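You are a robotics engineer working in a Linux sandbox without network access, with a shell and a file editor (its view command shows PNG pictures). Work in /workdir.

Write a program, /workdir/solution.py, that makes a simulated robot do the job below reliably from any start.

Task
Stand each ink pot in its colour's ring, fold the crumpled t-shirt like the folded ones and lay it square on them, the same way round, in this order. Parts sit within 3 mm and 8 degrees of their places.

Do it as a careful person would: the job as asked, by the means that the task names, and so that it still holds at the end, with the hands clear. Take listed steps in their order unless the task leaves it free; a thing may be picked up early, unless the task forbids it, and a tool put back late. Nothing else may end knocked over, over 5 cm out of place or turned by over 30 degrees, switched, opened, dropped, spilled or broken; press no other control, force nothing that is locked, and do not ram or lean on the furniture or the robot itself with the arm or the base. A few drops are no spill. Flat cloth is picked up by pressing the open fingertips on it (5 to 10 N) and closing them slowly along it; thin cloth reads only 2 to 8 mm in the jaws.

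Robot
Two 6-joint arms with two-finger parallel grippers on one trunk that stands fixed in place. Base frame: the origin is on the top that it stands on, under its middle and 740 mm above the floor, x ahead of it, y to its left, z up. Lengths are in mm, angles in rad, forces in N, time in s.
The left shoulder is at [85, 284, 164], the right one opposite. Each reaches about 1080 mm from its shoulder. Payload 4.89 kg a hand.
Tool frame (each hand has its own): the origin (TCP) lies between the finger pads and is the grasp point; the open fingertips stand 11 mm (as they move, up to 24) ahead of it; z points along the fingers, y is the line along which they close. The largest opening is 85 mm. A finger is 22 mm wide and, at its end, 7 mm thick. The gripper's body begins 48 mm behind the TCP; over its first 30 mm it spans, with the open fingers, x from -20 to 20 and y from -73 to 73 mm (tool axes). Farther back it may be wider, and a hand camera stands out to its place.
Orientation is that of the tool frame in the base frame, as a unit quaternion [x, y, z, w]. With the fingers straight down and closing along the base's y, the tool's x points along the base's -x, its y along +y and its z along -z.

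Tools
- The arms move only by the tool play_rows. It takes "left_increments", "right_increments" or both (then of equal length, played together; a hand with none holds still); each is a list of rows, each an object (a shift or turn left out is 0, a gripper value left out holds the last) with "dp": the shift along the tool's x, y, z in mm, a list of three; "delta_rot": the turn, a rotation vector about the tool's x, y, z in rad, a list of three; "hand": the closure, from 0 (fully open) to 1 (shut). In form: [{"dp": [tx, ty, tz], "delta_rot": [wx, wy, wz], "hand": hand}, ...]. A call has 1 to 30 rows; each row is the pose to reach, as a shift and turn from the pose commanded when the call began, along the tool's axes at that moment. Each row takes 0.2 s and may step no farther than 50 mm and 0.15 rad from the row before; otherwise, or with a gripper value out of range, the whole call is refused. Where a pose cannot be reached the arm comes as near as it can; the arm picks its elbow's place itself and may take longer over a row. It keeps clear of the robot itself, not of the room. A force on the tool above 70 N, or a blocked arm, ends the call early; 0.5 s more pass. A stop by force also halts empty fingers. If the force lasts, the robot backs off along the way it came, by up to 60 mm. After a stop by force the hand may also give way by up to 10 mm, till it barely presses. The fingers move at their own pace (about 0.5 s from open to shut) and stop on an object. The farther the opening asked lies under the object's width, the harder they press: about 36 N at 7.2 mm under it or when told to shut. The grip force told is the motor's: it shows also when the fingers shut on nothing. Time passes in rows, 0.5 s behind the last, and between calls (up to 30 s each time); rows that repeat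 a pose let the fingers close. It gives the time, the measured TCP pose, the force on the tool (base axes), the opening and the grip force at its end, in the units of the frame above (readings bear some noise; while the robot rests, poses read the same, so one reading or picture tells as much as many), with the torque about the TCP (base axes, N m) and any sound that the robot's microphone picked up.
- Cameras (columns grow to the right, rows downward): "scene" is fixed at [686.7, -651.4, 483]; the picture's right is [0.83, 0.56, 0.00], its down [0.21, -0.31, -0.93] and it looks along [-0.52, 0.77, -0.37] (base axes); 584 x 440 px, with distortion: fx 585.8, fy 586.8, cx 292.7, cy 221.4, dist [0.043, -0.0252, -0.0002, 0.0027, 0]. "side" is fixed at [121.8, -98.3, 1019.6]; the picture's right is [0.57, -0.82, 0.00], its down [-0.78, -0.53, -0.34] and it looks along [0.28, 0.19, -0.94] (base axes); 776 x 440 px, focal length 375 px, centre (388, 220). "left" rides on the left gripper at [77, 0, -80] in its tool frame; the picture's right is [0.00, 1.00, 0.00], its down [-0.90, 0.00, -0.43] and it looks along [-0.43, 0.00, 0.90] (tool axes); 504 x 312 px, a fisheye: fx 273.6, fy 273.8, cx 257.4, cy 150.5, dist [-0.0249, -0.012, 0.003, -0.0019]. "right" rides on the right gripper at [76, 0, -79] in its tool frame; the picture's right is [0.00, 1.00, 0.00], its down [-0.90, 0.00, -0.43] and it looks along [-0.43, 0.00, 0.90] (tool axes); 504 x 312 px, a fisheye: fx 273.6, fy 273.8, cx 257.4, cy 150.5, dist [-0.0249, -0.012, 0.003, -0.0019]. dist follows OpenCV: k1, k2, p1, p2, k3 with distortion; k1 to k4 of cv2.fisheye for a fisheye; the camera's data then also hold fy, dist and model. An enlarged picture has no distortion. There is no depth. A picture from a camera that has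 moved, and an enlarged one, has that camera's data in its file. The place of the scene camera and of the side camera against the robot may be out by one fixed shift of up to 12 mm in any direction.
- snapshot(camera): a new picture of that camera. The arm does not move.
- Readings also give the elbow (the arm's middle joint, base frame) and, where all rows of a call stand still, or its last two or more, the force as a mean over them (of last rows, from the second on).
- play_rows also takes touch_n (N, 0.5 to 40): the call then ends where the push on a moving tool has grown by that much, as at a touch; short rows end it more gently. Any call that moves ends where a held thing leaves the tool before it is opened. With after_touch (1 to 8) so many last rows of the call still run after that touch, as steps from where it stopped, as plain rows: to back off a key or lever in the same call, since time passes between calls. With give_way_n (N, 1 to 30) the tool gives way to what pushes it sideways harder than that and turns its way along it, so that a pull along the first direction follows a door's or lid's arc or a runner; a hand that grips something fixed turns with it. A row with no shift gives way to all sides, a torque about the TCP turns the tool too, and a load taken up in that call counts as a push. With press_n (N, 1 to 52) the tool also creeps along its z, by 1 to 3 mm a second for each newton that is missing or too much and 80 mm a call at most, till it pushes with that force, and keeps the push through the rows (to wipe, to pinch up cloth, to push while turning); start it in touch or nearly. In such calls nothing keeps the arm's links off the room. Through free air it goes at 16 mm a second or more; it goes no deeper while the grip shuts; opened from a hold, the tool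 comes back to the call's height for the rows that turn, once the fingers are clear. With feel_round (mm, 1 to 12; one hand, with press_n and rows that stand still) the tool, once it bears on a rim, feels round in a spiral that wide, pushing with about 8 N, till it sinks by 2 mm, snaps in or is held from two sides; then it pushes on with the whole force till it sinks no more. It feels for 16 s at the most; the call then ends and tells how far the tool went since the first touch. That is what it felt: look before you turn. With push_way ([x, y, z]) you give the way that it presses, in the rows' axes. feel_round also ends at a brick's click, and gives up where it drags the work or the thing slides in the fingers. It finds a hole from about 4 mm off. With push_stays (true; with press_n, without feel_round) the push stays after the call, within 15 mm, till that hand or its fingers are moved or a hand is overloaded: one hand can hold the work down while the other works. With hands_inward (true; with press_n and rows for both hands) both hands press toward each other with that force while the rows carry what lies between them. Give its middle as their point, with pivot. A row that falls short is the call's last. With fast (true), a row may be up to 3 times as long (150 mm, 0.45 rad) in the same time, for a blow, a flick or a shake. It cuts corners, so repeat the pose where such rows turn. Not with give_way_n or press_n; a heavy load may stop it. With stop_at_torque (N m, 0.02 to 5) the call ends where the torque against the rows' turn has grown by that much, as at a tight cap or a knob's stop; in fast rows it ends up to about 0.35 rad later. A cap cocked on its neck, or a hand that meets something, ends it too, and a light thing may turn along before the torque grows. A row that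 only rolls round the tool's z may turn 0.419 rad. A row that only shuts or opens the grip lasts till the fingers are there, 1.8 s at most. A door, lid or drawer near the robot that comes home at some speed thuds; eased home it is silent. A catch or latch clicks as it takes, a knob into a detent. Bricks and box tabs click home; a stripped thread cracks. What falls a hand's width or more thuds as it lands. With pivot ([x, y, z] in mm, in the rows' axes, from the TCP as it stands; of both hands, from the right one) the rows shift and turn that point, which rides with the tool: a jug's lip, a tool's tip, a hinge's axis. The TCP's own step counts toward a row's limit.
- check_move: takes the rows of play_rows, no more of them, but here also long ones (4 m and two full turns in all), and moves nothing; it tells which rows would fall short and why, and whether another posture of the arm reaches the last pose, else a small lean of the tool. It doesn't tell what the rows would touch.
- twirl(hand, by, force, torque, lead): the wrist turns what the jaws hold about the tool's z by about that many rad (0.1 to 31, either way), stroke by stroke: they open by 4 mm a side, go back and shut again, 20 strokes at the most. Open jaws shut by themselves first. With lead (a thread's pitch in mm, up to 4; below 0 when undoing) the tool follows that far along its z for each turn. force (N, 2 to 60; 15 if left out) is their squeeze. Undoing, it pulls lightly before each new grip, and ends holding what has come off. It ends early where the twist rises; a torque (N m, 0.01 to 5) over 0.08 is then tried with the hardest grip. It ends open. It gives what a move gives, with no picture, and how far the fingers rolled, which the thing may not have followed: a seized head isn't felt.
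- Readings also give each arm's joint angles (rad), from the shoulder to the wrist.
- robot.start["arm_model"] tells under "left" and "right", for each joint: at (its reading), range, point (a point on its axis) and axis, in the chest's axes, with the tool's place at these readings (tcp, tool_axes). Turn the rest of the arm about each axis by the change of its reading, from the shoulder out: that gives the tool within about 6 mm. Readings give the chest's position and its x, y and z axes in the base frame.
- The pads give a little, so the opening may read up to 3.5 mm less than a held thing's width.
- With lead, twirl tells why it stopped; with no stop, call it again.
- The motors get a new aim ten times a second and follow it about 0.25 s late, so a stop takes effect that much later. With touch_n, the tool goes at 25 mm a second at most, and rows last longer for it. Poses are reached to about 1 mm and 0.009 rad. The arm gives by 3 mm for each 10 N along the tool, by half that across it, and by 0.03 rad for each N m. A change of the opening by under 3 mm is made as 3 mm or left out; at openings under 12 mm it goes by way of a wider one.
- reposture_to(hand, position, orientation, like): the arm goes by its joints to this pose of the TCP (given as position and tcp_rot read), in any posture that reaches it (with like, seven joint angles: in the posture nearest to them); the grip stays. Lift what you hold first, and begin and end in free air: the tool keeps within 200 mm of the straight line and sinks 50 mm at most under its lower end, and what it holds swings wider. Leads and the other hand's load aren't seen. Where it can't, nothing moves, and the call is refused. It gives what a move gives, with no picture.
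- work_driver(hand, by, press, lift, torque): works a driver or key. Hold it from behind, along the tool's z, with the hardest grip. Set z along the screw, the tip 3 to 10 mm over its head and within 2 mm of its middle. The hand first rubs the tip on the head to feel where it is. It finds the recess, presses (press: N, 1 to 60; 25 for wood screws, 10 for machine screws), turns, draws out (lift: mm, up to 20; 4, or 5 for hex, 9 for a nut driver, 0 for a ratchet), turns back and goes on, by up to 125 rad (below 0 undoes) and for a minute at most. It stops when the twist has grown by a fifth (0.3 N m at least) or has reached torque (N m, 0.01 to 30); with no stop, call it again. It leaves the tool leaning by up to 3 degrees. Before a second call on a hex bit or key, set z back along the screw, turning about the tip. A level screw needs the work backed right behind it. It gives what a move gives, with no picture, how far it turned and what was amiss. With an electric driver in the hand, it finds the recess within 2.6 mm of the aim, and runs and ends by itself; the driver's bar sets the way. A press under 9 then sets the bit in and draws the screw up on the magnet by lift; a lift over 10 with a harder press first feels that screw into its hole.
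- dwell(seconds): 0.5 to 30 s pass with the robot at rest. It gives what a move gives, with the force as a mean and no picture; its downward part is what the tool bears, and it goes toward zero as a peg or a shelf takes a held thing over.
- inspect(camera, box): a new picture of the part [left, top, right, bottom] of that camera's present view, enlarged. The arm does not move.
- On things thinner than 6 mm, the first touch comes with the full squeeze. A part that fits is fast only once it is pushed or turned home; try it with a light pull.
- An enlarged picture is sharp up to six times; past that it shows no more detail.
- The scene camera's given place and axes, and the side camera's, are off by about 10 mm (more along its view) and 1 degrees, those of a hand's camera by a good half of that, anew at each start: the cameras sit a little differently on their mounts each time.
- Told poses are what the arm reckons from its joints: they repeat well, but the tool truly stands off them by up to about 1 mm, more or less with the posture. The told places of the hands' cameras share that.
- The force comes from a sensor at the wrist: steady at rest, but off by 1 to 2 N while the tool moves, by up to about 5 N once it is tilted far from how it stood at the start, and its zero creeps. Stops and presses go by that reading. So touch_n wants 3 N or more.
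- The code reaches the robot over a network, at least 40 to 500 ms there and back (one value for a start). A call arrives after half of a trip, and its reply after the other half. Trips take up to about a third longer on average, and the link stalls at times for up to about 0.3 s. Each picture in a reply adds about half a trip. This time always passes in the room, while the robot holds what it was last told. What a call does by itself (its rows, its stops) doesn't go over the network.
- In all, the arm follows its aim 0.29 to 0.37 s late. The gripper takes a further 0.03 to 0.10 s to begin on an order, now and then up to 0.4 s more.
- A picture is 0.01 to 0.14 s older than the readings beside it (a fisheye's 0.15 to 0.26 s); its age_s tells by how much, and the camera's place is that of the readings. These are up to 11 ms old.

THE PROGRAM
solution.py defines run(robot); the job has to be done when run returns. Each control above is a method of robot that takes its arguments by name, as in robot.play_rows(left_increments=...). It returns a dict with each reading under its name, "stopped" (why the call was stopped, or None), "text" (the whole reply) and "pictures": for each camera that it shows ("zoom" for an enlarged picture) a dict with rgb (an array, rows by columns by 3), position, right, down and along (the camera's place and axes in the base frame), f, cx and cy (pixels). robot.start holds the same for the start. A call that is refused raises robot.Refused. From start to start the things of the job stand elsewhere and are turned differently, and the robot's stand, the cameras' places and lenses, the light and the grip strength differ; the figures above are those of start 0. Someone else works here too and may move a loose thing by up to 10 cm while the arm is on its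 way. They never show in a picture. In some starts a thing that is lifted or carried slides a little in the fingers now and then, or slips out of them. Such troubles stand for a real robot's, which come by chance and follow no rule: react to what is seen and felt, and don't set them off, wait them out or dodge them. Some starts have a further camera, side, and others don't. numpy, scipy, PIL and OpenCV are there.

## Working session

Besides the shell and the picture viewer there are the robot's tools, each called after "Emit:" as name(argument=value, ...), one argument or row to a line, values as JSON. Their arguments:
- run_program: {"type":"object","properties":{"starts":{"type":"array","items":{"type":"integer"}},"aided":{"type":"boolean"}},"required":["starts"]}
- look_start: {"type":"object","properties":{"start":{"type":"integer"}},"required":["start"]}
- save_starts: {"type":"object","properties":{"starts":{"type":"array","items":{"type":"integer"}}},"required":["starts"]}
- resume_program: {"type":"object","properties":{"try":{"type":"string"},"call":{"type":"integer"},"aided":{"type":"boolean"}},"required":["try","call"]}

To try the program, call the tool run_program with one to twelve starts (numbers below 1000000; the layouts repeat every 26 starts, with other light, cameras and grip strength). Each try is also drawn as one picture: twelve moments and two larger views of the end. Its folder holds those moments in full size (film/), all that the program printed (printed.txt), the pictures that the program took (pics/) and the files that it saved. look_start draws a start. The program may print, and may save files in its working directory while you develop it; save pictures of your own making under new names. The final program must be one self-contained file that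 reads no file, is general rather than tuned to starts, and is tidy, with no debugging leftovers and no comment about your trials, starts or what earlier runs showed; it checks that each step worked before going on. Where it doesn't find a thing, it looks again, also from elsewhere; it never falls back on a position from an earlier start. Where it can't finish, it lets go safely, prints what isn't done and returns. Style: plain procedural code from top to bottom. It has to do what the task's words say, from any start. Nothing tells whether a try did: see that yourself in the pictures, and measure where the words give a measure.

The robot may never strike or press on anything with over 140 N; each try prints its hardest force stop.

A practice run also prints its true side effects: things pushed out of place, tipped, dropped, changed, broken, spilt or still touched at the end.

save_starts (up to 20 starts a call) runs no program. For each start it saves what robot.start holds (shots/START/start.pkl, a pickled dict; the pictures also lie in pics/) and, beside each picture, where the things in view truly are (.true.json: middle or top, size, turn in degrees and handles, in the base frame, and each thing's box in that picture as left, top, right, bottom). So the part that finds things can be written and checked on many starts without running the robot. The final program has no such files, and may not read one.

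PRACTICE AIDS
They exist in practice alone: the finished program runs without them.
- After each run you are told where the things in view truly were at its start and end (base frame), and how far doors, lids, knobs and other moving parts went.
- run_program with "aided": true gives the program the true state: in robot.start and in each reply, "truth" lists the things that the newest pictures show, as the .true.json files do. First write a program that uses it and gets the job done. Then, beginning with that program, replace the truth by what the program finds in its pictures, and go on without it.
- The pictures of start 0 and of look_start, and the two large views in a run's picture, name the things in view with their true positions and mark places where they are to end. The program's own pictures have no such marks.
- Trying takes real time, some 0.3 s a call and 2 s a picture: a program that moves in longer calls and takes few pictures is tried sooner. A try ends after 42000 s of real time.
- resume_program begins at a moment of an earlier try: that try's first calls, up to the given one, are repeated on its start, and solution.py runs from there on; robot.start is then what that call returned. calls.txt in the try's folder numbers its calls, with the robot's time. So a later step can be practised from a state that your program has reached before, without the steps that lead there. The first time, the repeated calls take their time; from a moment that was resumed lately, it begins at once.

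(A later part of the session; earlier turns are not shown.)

View /workdir/view/a.png

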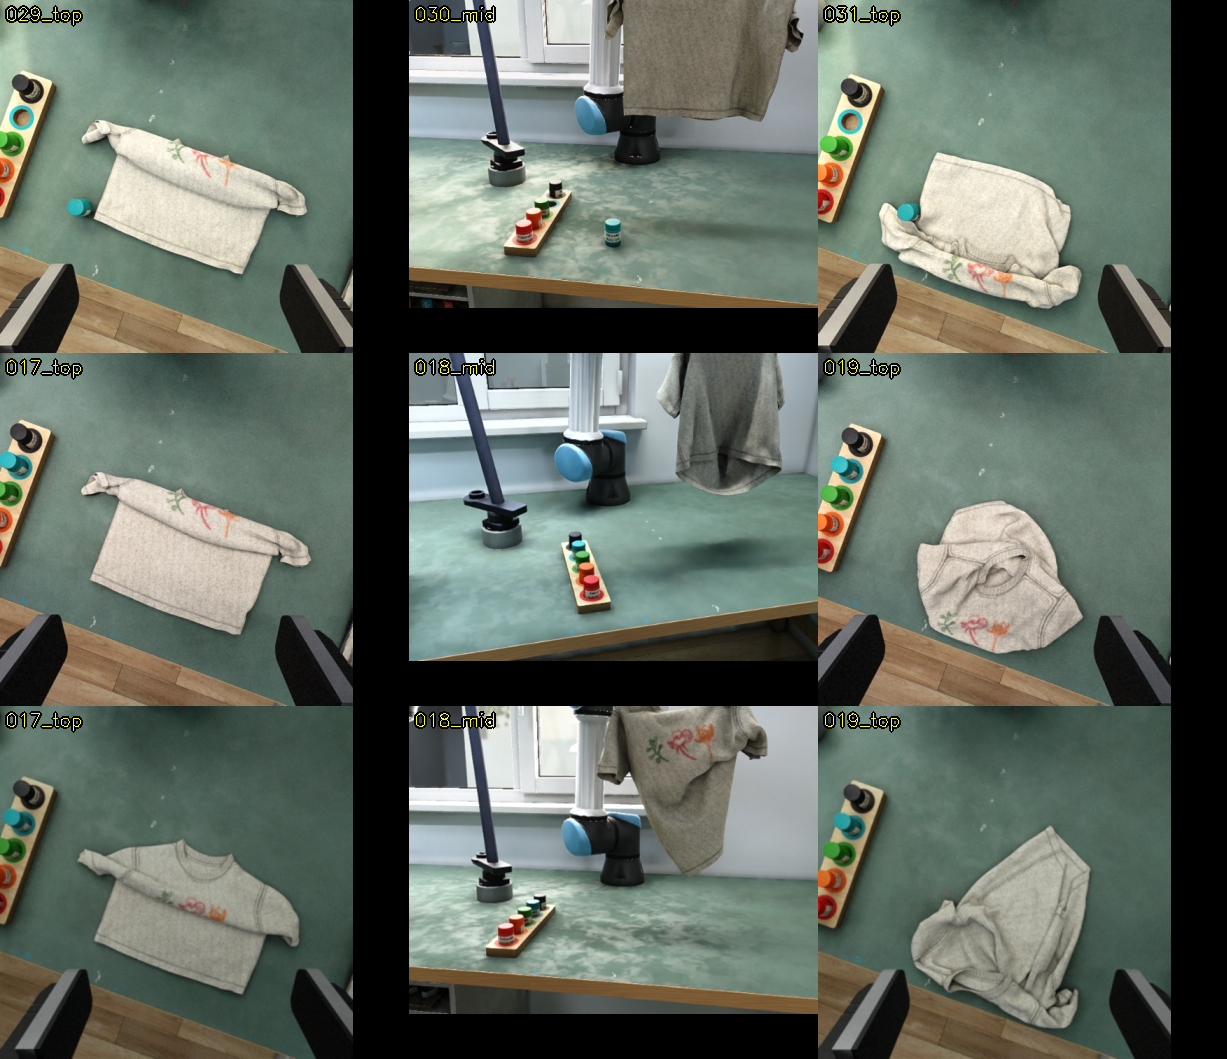

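```bash
cd /workdir; ls; wc -l src/* dev/*
```

```text
__pycache__
dev
pics
queue
runs
shots
solution.py
src
start0
view
    5 src/00_head.py
  118 src/10_motion.py
   83 src/20_arm.py
  145 src/25_plan.py
   56 dev/b1.py
   77 dev/base0.py
    3 dev/brief.sh
    3 dev/build.sh
   57 dev/cam0.py
  152 dev/devlib.py
   18 dev/e1.py
   12 dev/e2.py
    9 dev/e3.py
   44 dev/fake.py
   22 dev/kin.py
   19 dev/kin0.py
   10 dev/m.py
   12 dev/mont.py
   32 dev/opt1.py
   56 dev/plan0.py
   55 dev/strip.py
   18 dev/tops.py
   18 dev/x1.py
   55 dev/x2.py
 1079 total
```

```bash
cd /workdir; cat src/00_head.py src/10_motion.py src/20_arm.py src/25_plan.py
```

```text
import cv2
import numpy as np
from scipy import ndimage, optimize
from scipy.spatial.transform import Rotation

# ---------------------------------------------------------------- poses and motion

HANDS = ('left', 'right')
UP = np.array([0., 0., 1.])
OPENING = 85.                        # mm between the pads when fully open
TIP = 24.                            # shut fingertips stand this far ahead of the TCP
STATE = {'turn': np.eye(3), 'shift': np.zeros(3)}   # base frame -> working frame, and the last readings


class GiveUp(Exception):
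    """The job cannot go on."""


def unit(v):
    v = np.asarray(v, float)
    return v / max(np.linalg.norm(v), 1e-9)


def heading(v):
    return np.degrees(np.arctan2(v[1], v[0]))


def direction(degrees):
    return np.array([np.cos(np.radians(degrees)), np.sin(np.radians(degrees))])


def wrap(degrees):
    return (degrees + 180) % 360 - 180


def at(xy, z):
    return np.array([xy[0], xy[1], z], float)


def spin(axis, degrees):
    return Rotation.from_rotvec(np.radians(degrees) * unit(axis)).as_matrix()


def down(yaw, pitch=0., roll=0.):
    """Fingers down, the camera on the side opposite to `yaw`; pitch swings the fingers toward `yaw`, roll to its left."""
    return spin(UP, yaw) @ spin([0, 1, 0], -pitch) @ spin([1, 0, 0], roll) @ np.diag([-1., 1., -1.])


def angle_between(R1, R2):
    return float(np.arccos(np.clip((np.trace(R1.T @ R2) - 1) / 2, -1, 1)))


def from_base(p):
    return STATE['turn'] @ np.asarray(p, float) + STATE['shift']


def pose(hand):
    reading = STATE['reading']
    return from_base(reading[hand + '_position']), STATE['turn'] @ Rotation.from_quat(reading[hand + '_tcp_rot']).as_matrix()


def width(hand):
    return STATE['reading'][hand + '_width']


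def force(hand):
    return STATE['turn'] @ np.array(STATE['reading'][hand + '_force'], float)


def between(a, b, t):
    turn = Rotation.from_matrix(a[1].T @ b[1]).as_rotvec()
    return a[0] + t * (b[0] - a[0]), a[1] @ Rotation.from_rotvec(t * turn).as_matrix()


def play(paths, **options):
    """Play rows. paths: hand -> list of (position, rotation, opening or None). Returns why it stopped, or None."""
    for first in range(0, len(next(iter(paths.values()))), 30):
        arguments = {}
        for hand, path in paths.items():
            p0, R0 = pose(hand)
            rows = []
            for p, R, opening in path[first:first + 30]:
                row = {'dp': (R0.T @ (p - p0)).tolist(), 'delta_rot': Rotation.from_matrix(R0.T @ R).as_rotvec().tolist()}
                if opening is not None:
                    row['hand'] = float(np.clip(1 - opening / OPENING, 0, 1))
                rows.append(row)
            arguments[hand + '_increments'] = rows
        STATE['reading'] = STATE['robot'].play_rows(**arguments, **options)
        log_call(paths, options)  # DEV
        if STATE['reading']['stopped']:
            return STATE['reading']['stopped']
    return None


def way(p, R, opening=None, step=48., rows=1):
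    """A waypoint, reached at `step` mm a row at most and in `rows` rows at least."""
    return {'p': np.array(p, float), 'R': R, 'opening': opening, 'step': step, 'rows': rows}


def rows_of(routes, turn_step=0.145):
    """Turn waypoints (hand -> equally long lists) into rows that keep the hands in time with each other."""
    now = {hand: pose(hand) for hand in routes}
    opening = {hand: width(hand) for hand in routes}
    paths = {hand: [] for hand in routes}
    for k in range(len(next(iter(routes.values())))):
        goal = {hand: route[k] for hand, route in routes.items()}
        count = int(np.ceil(max(max(np.linalg.norm(w['p'] - now[hand][0]) / w['step'], w['rows'],
                                    angle_between(now[hand][1], w['R']) / turn_step) for hand, w in goal.items())))
        for hand, w in goal.items():
            for i in range(1, count + 1):
                gap = None if w['opening'] is None else opening[hand] + (w['opening'] - opening[hand]) * i / count
                if gap is not None and abs(w['opening'] - opening[hand]) < 8 * count:
                    gap = w['opening']
                paths[hand].append(between(now[hand], (w['p'], w['R']), i / count) + (gap,))
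            now[hand] = w['p'], w['R']
            if w['opening'] is not None:
                opening[hand] = w['opening']
    return paths


def move(routes, **options):
    return play(rows_of(routes, 0.42 if options.get('fast') else 0.145), **options)


# ---------------------------------------------------------------- the arms' shape, and room for it

ARM_BASE = {'left': (60., 420., 164.), 'right': (60., -420., 164.)}     # where the first two axes meet
UPPER_ARM, FOREARM, WRIST_SIDE, WRIST, TOOL = 425., 392., 133.5, 100., 242.
HAND_BALLS = np.array([[0, 0, -195, 48], [0, 0, -150, 44], [0, 0, -110, 42], [0, 25, -65, 36], [0, -25, -65, 36],
                       [85, 0, -92, 26], [-60, 0, -115, 30], [0, 0, -15, 22]], float)      # x, y, z, radius in tool axes
TRUNK_BALLS = np.array([[0, 0, 25, 55], [0, 0, 75, 48], [25, 0, 118, 40], [-80, 0, 118, 40]]
                       + [[-15 - 0.17 * (z - 130), 0, z, 32] for z in range(150, 900, 50)], float)
ARM_RADII = np.r_[76, 68, 72, 72, 62, 62, [52] * 4, [46] * 4, [50] * 3, 52, HAND_BALLS[:, 3]]


def arm_balls(hand, p, R):
    """Balls (x, y, z, radius) that cover the arm with its tool at each of these poses, and the room left in its joints (mm)."""
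    p, R = np.reshape(p, (-1, 3)), np.reshape(R, (-1, 3, 3))
    base = from_base(ARM_BASE[hand]) + 0 * p
    side = -1. if hand == 'left' else 1.
    wrist = p - TOOL * R[:, :, 2]
    x, y, _ = (wrist - base).T
    radius = np.hypot(x, y)
    swing = np.arctan2(y, x) - side * np.arcsin(WRIST_SIDE / np.maximum(radius, WRIST_SIDE + 1))
    out = np.c_[np.cos(swing), np.sin(swing), 0 * swing]
    across = side * np.cross(UP, out)
    link = side * np.cross(R[:, :, 2], across)
    bend = np.linalg.norm(link, axis=1)
    link /= np.maximum(bend, 1e-6)[:, None]
    forearm_end = wrist - WRIST_SIDE * across - WRIST * link
    h, v = ((forearm_end - base) * out).sum(1), (forearm_end - base)[:, 2]
    span = np.hypot(h, v)
    lift = np.arctan2(v, h) + np.arccos(np.clip((UPPER_ARM ** 2 + span ** 2 - FOREARM ** 2) / (2 * UPPER_ARM * span), -1, 1))
    upper = UPPER_ARM * (np.cos(lift)[:, None] * out + np.sin(lift)[:, None] * UP)
    roll = np.arctan2((R[:, :, 1] * link).sum(1), -(R[:, :, 0] * link).sum(1))
    room = np.min([3 * (UPPER_ARM + FOREARM - 2 - span), span - 150, radius - WRIST_SIDE - 40,
                   300 * (2.95 - abs(roll)), 300 * (bend - 0.3)], axis=0)
    elbow, shoulder = base + upper, base + 138 * across
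    centres = [base - 100 * UP, base, shoulder, elbow + 140 * across, elbow + 65 * across, elbow]
    centres += [shoulder + t * upper for t in (0.2, 0.4, 0.6, 0.8)]
    centres += [elbow + t * (forearm_end - elbow) for t in (0.2, 0.4, 0.6, 0.8)]
    centres += [forearm_end + t * across for t in (-10, 65, WRIST_SIDE)] + [wrist]
    centres += [p + R @ ball[:3] for ball in HAND_BALLS]
    return np.dstack([np.stack(centres, 1), np.tile(ARM_RADII, (len(p), 1))]), room


def gap_between(a, b):
    """Least gap between two sets of balls, over any leading axes."""
    square = (a[..., :3] ** 2).sum(-1)[..., :, None] + (b[..., :3] ** 2).sum(-1)[..., None, :] - 2 * a[..., :3] @ np.swapaxes(b[..., :3], -1, -2)
    return (np.sqrt(np.maximum(square, 0)) - a[..., :, None, 3] - b[..., None, :, 3]).min((-1, -2))


def clearances(hand, p, R, other=None):
    """Least room (mm) that the arm has at each pose: in its joints, to the walls, the table, the trunk, itself and `other` balls."""
    balls, room = arm_balls(hand, p, R)
    moving = balls[:, 2:]
    rooms = [room, (moving[:, :-1, 2] - moving[:, :-1, 3]).min(1) + 20, gap_between(balls[:, 15:], balls[:, [0, 1, 2, 6, 7, 8, 9]]),
             gap_between(moving, np.c_[TRUNK_BALLS[:, :3] @ STATE['turn'].T + STATE['shift'], TRUNK_BALLS[:, 3]])]
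    rooms += [(moving[..., :2] @ normal - offset - moving[..., 3]).min(1) for normal, offset in STATE.get('walls', [])]
    if other is not None:
        rooms.append(gap_between(moving, other))
    return np.min(rooms, axis=0)


def clearance(hand, p, R, other=None):
    return float(clearances(hand, p, R, other).min())


def balls_now(hand):
    return arm_balls(hand, *pose(hand))[0][0]


def other_hand(hand):
    return 'right' if hand == 'left' else 'left'


def outward(hand, p):
    """Heading from the arm's foot to p."""
    return heading(np.asarray(p)[:2] - from_base(ARM_BASE[hand])[:2])


def leaning(hand, p, yaw, need=25., most=55):
    """The most upright orientation with this yaw that gives the arm room at p; it leans toward or away from the arm's foot."""
    axis = at(direction(outward(hand, p) - 90), 0)
    options = np.array([spin(axis, lean) @ down(yaw) for lean in sorted(range(-most, most + 1, 5), key=abs)])
    return options[np.argmax(np.minimum(clearances(hand, np.tile(p, (len(options), 1)), options), need))]

# ---------------------------------------------------------------- finding poses and paths that leave room

ROOM = 22.                           # mm of clearance that counts as ample


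def tilt_to(z):
    """The shortest turn from fingers-down to fingers along z."""
    return spin(np.cross(-UP, z), np.degrees(np.arccos(np.clip(-z[2], -1, 1))))


def swing_of(hand, wrist):
    """Heading of the arm's plane, and the wrist's bearing and distance from the arm's foot."""
    d = (wrist - from_base(ARM_BASE[hand]))[:2]
    radius = max(np.linalg.norm(d), WRIST_SIDE + 1)
    return heading(d) + (1 if hand == 'left' else -1) * np.degrees(np.arcsin(WRIST_SIDE / radius)), heading(d), radius


def arc(hand, a, b):
    """Closely spaced poses from a to b that go round the arm's foot and never wind the wrist through its stop."""
    ends = []
    for p, R in (a, b):
        wrist = p - TOOL * R[:, 2]
        swing, bearing, radius = swing_of(hand, wrist)
        ahead = heading(STATE['turn'][:, 0])
        ends.append(np.r_[wrap(bearing - ahead) + ahead, radius, p[2], wrap(heading(-(tilt_to(R[:, 2]).T @ R)[:, 0]) - swing), R[:, 2]])
    poses = []
    for t in np.linspace(0, 1, 41)[1:-1]:
        bearing, radius, z, twist, *along = ends[0] + t * (ends[1] - ends[0])
        wrist, along = at(from_base(ARM_BASE[hand])[:2] + radius * direction(bearing), 0), unit(along)
        poses.append((at(wrist + TOOL * along, z), tilt_to(along) @ down(swing_of(hand, wrist)[0] + twist)))
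    return poses + [b]


def spaced(poses, count=None):
    """Rows along a chain of poses, as few as the row limits allow or `count` of them."""
    cost = [max(np.linalg.norm(b[0] - a[0]) / 47, angle_between(a[1], b[1]) / 0.142, 1e-6) for a, b in zip(poses, poses[1:])]
    marks = np.r_[0, np.cumsum(cost)]
    rows = []
    for mark in np.linspace(0, marks[-1], (count or int(np.ceil(marks[-1]))) + 1)[1:]:
        k = min(np.searchsorted(marks, mark, 'right'), len(cost)) - 1
        rows.append(between(poses[k], poses[k + 1], (mark - marks[k]) / cost[k]))
    return rows


def chain_to(hand, start, goal, floor):
    """Poses from start to goal: straight up to `floor`, across, and straight down."""
    up, over = [(at(p, max(p[2], floor)), R) for p, R in (start, goal)]
    return [start, up] + arc(hand, up, over) + [goal]


def room_along(paths):
    """Least clearance while the hands play these rows together."""
    rows = {hand: paths.get(hand) or [pose(hand)] for hand in HANDS}
    p, R = [{hand: np.array([row[k] for row in rows[hand]]) for hand in HANDS} for k in (0, 1)]
    return min(clearance(hand, p[hand], R[hand], arm_balls(other_hand(hand), p[other_hand(hand)], R[other_hand(hand)])[0]) for hand in paths)


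def rest_pose(hand):
    """Out of the way, on the arm's own side."""
    ahead = heading(STATE['turn'][:, 0]) + (5 if hand == 'left' else -15)
    return at(from_base(ARM_BASE[hand])[:2] + 480 * direction(ahead), 260), down(ahead)


def travel(goals, floor=110., openings=None):
    """Bring the hands to their goals (hand -> position, rotation) through free air, together or one after the other."""
    now = {hand: pose(hand) for hand in HANDS}

    def stages():
        for height in (floor, floor + 120):
            yield [(goals, height)]
            for first in HANDS if len(goals) == 2 else ():
                yield [({first: goals[first]}, height), ({other_hand(first): goals[other_hand(first)]}, height)]
        for first in HANDS:
            second = other_hand(first)
            yield [({hand: goal}, floor) for hand, goal in ((first, rest_pose(first)), (second, goals.get(second)), (first, goals.get(first))) if goal]

    best = None
    for plan in stages():
        where, paths = dict(now), {hand: [] for hand in HANDS}
        for targets, height in plan:
            chains = {hand: chain_to(hand, where[hand], goal, height) for hand, goal in targets.items()}
            count = max(len(spaced(chain)) for chain in chains.values())
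            for hand in HANDS:
                paths[hand] += spaced(chains[hand], count) if hand in chains else [where[hand]] * count
            where.update(targets)
        paths = {hand: paths[hand] for hand in HANDS if any(hand in targets for targets, _ in plan)}
        if all(hand in paths for hand in goals):
            room = room_along(paths)
            if best is None or room > best[0] + 3:
                best = room, paths
            if room >= min(10, room_along({hand: path[:1] + path[-1:] for hand, path in paths.items()}) - 3):
                break
    log('   travel room', best[0])  # DEV
    gaps = openings or {}
    return play({hand: [(p, R, gaps.get(hand) if k >= min(2, len(path) - 1) else None) for k, (p, R) in enumerate(path)] for hand, path in best[1].items()})


def tip_pose(tip, R):
    """The pose at which the lowest edge of the shut fingertips is as high as `tip`, and their middle is over it."""
    return np.asarray(tip, float) - TIP * R[..., 2] + UP * 11 * abs(R[..., 2, :1]), R


PINCH_TILTS = np.array([(pitch, 0) for pitch in (0, 8, -8, 16, -16, 24, -24, 32, -32, 42, -42)])
CARRY_TILTS = np.array([(pitch, roll) for pitch in (0, 12, -12, 25, -25, 42, -42) for roll in (0, 20, -20, 40, -40)])


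def plan_grips(tracks, closing, pinched=1):
    """Which hand takes which track (fingertip positions, the first `pinched` on the cloth), and how it leans along it.
    `closing` is the heading along which each hand's fingers close. Returns a cost and hand -> poses."""
    options = {}
    for k, track in enumerate(tracks):
        for hand in HANDS:
            for yaw in (closing[k] + 90, closing[k] - 90):
                frames = []
                for n, tip in enumerate(track):
                    tilts = PINCH_TILTS if n < pinched else CARRY_TILTS
                    p, R = tip_pose(tip, spin(UP, yaw) @ (PINCH_TURNS if n < pinched else CARRY_TURNS))
                    cost = np.hypot(*tilts.T) * (0.5 if n < pinched else 0.15) + 3 * np.maximum(ROOM - clearances(hand, p, R), 0)
                    keep = np.argsort(cost)[:12]
                    frames.append((cost[keep], p[keep], R[keep], arm_balls(hand, p[keep], R[keep])[0]))
                    if cost.min() > 150:
                        break
                else:
                    turn = abs(wrap(yaw - outward(hand, track[0]))) / 30
                    options.setdefault((k, hand), []).append((turn, frames))
    best = 1e9, None
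    for hands in (HANDS, HANDS[::-1]):
        for turn0, first in options.get((0, hands[0]), []):
            for turn1, second in options.get((1, hands[1]), []):
                costs, poses = [], ([], [])
                for a, b in zip(first, second):
                    total = a[0][:, None] + b[0][None] + 3 * np.maximum(ROOM - gap_between(a[3][:, None], b[3][None]), 0)
                    i, j = np.unravel_index(total.argmin(), total.shape)
                    costs.append(total[i, j])
                    poses[0].append((a[1][i], a[2][i]))
                    poses[1].append((b[1][j], b[2][j]))
                cost = max(costs) + 0.2 * np.mean(costs) + turn0 + turn1
                if cost < best[0]:
                    best = cost, dict(zip(hands, poses))
    return best


PINCH_TURNS = np.array([down(0, *tilt) for tilt in PINCH_TILTS])
CARRY_TURNS = np.array([down(0, *tilt) for tilt in CARRY_TILTS])
```

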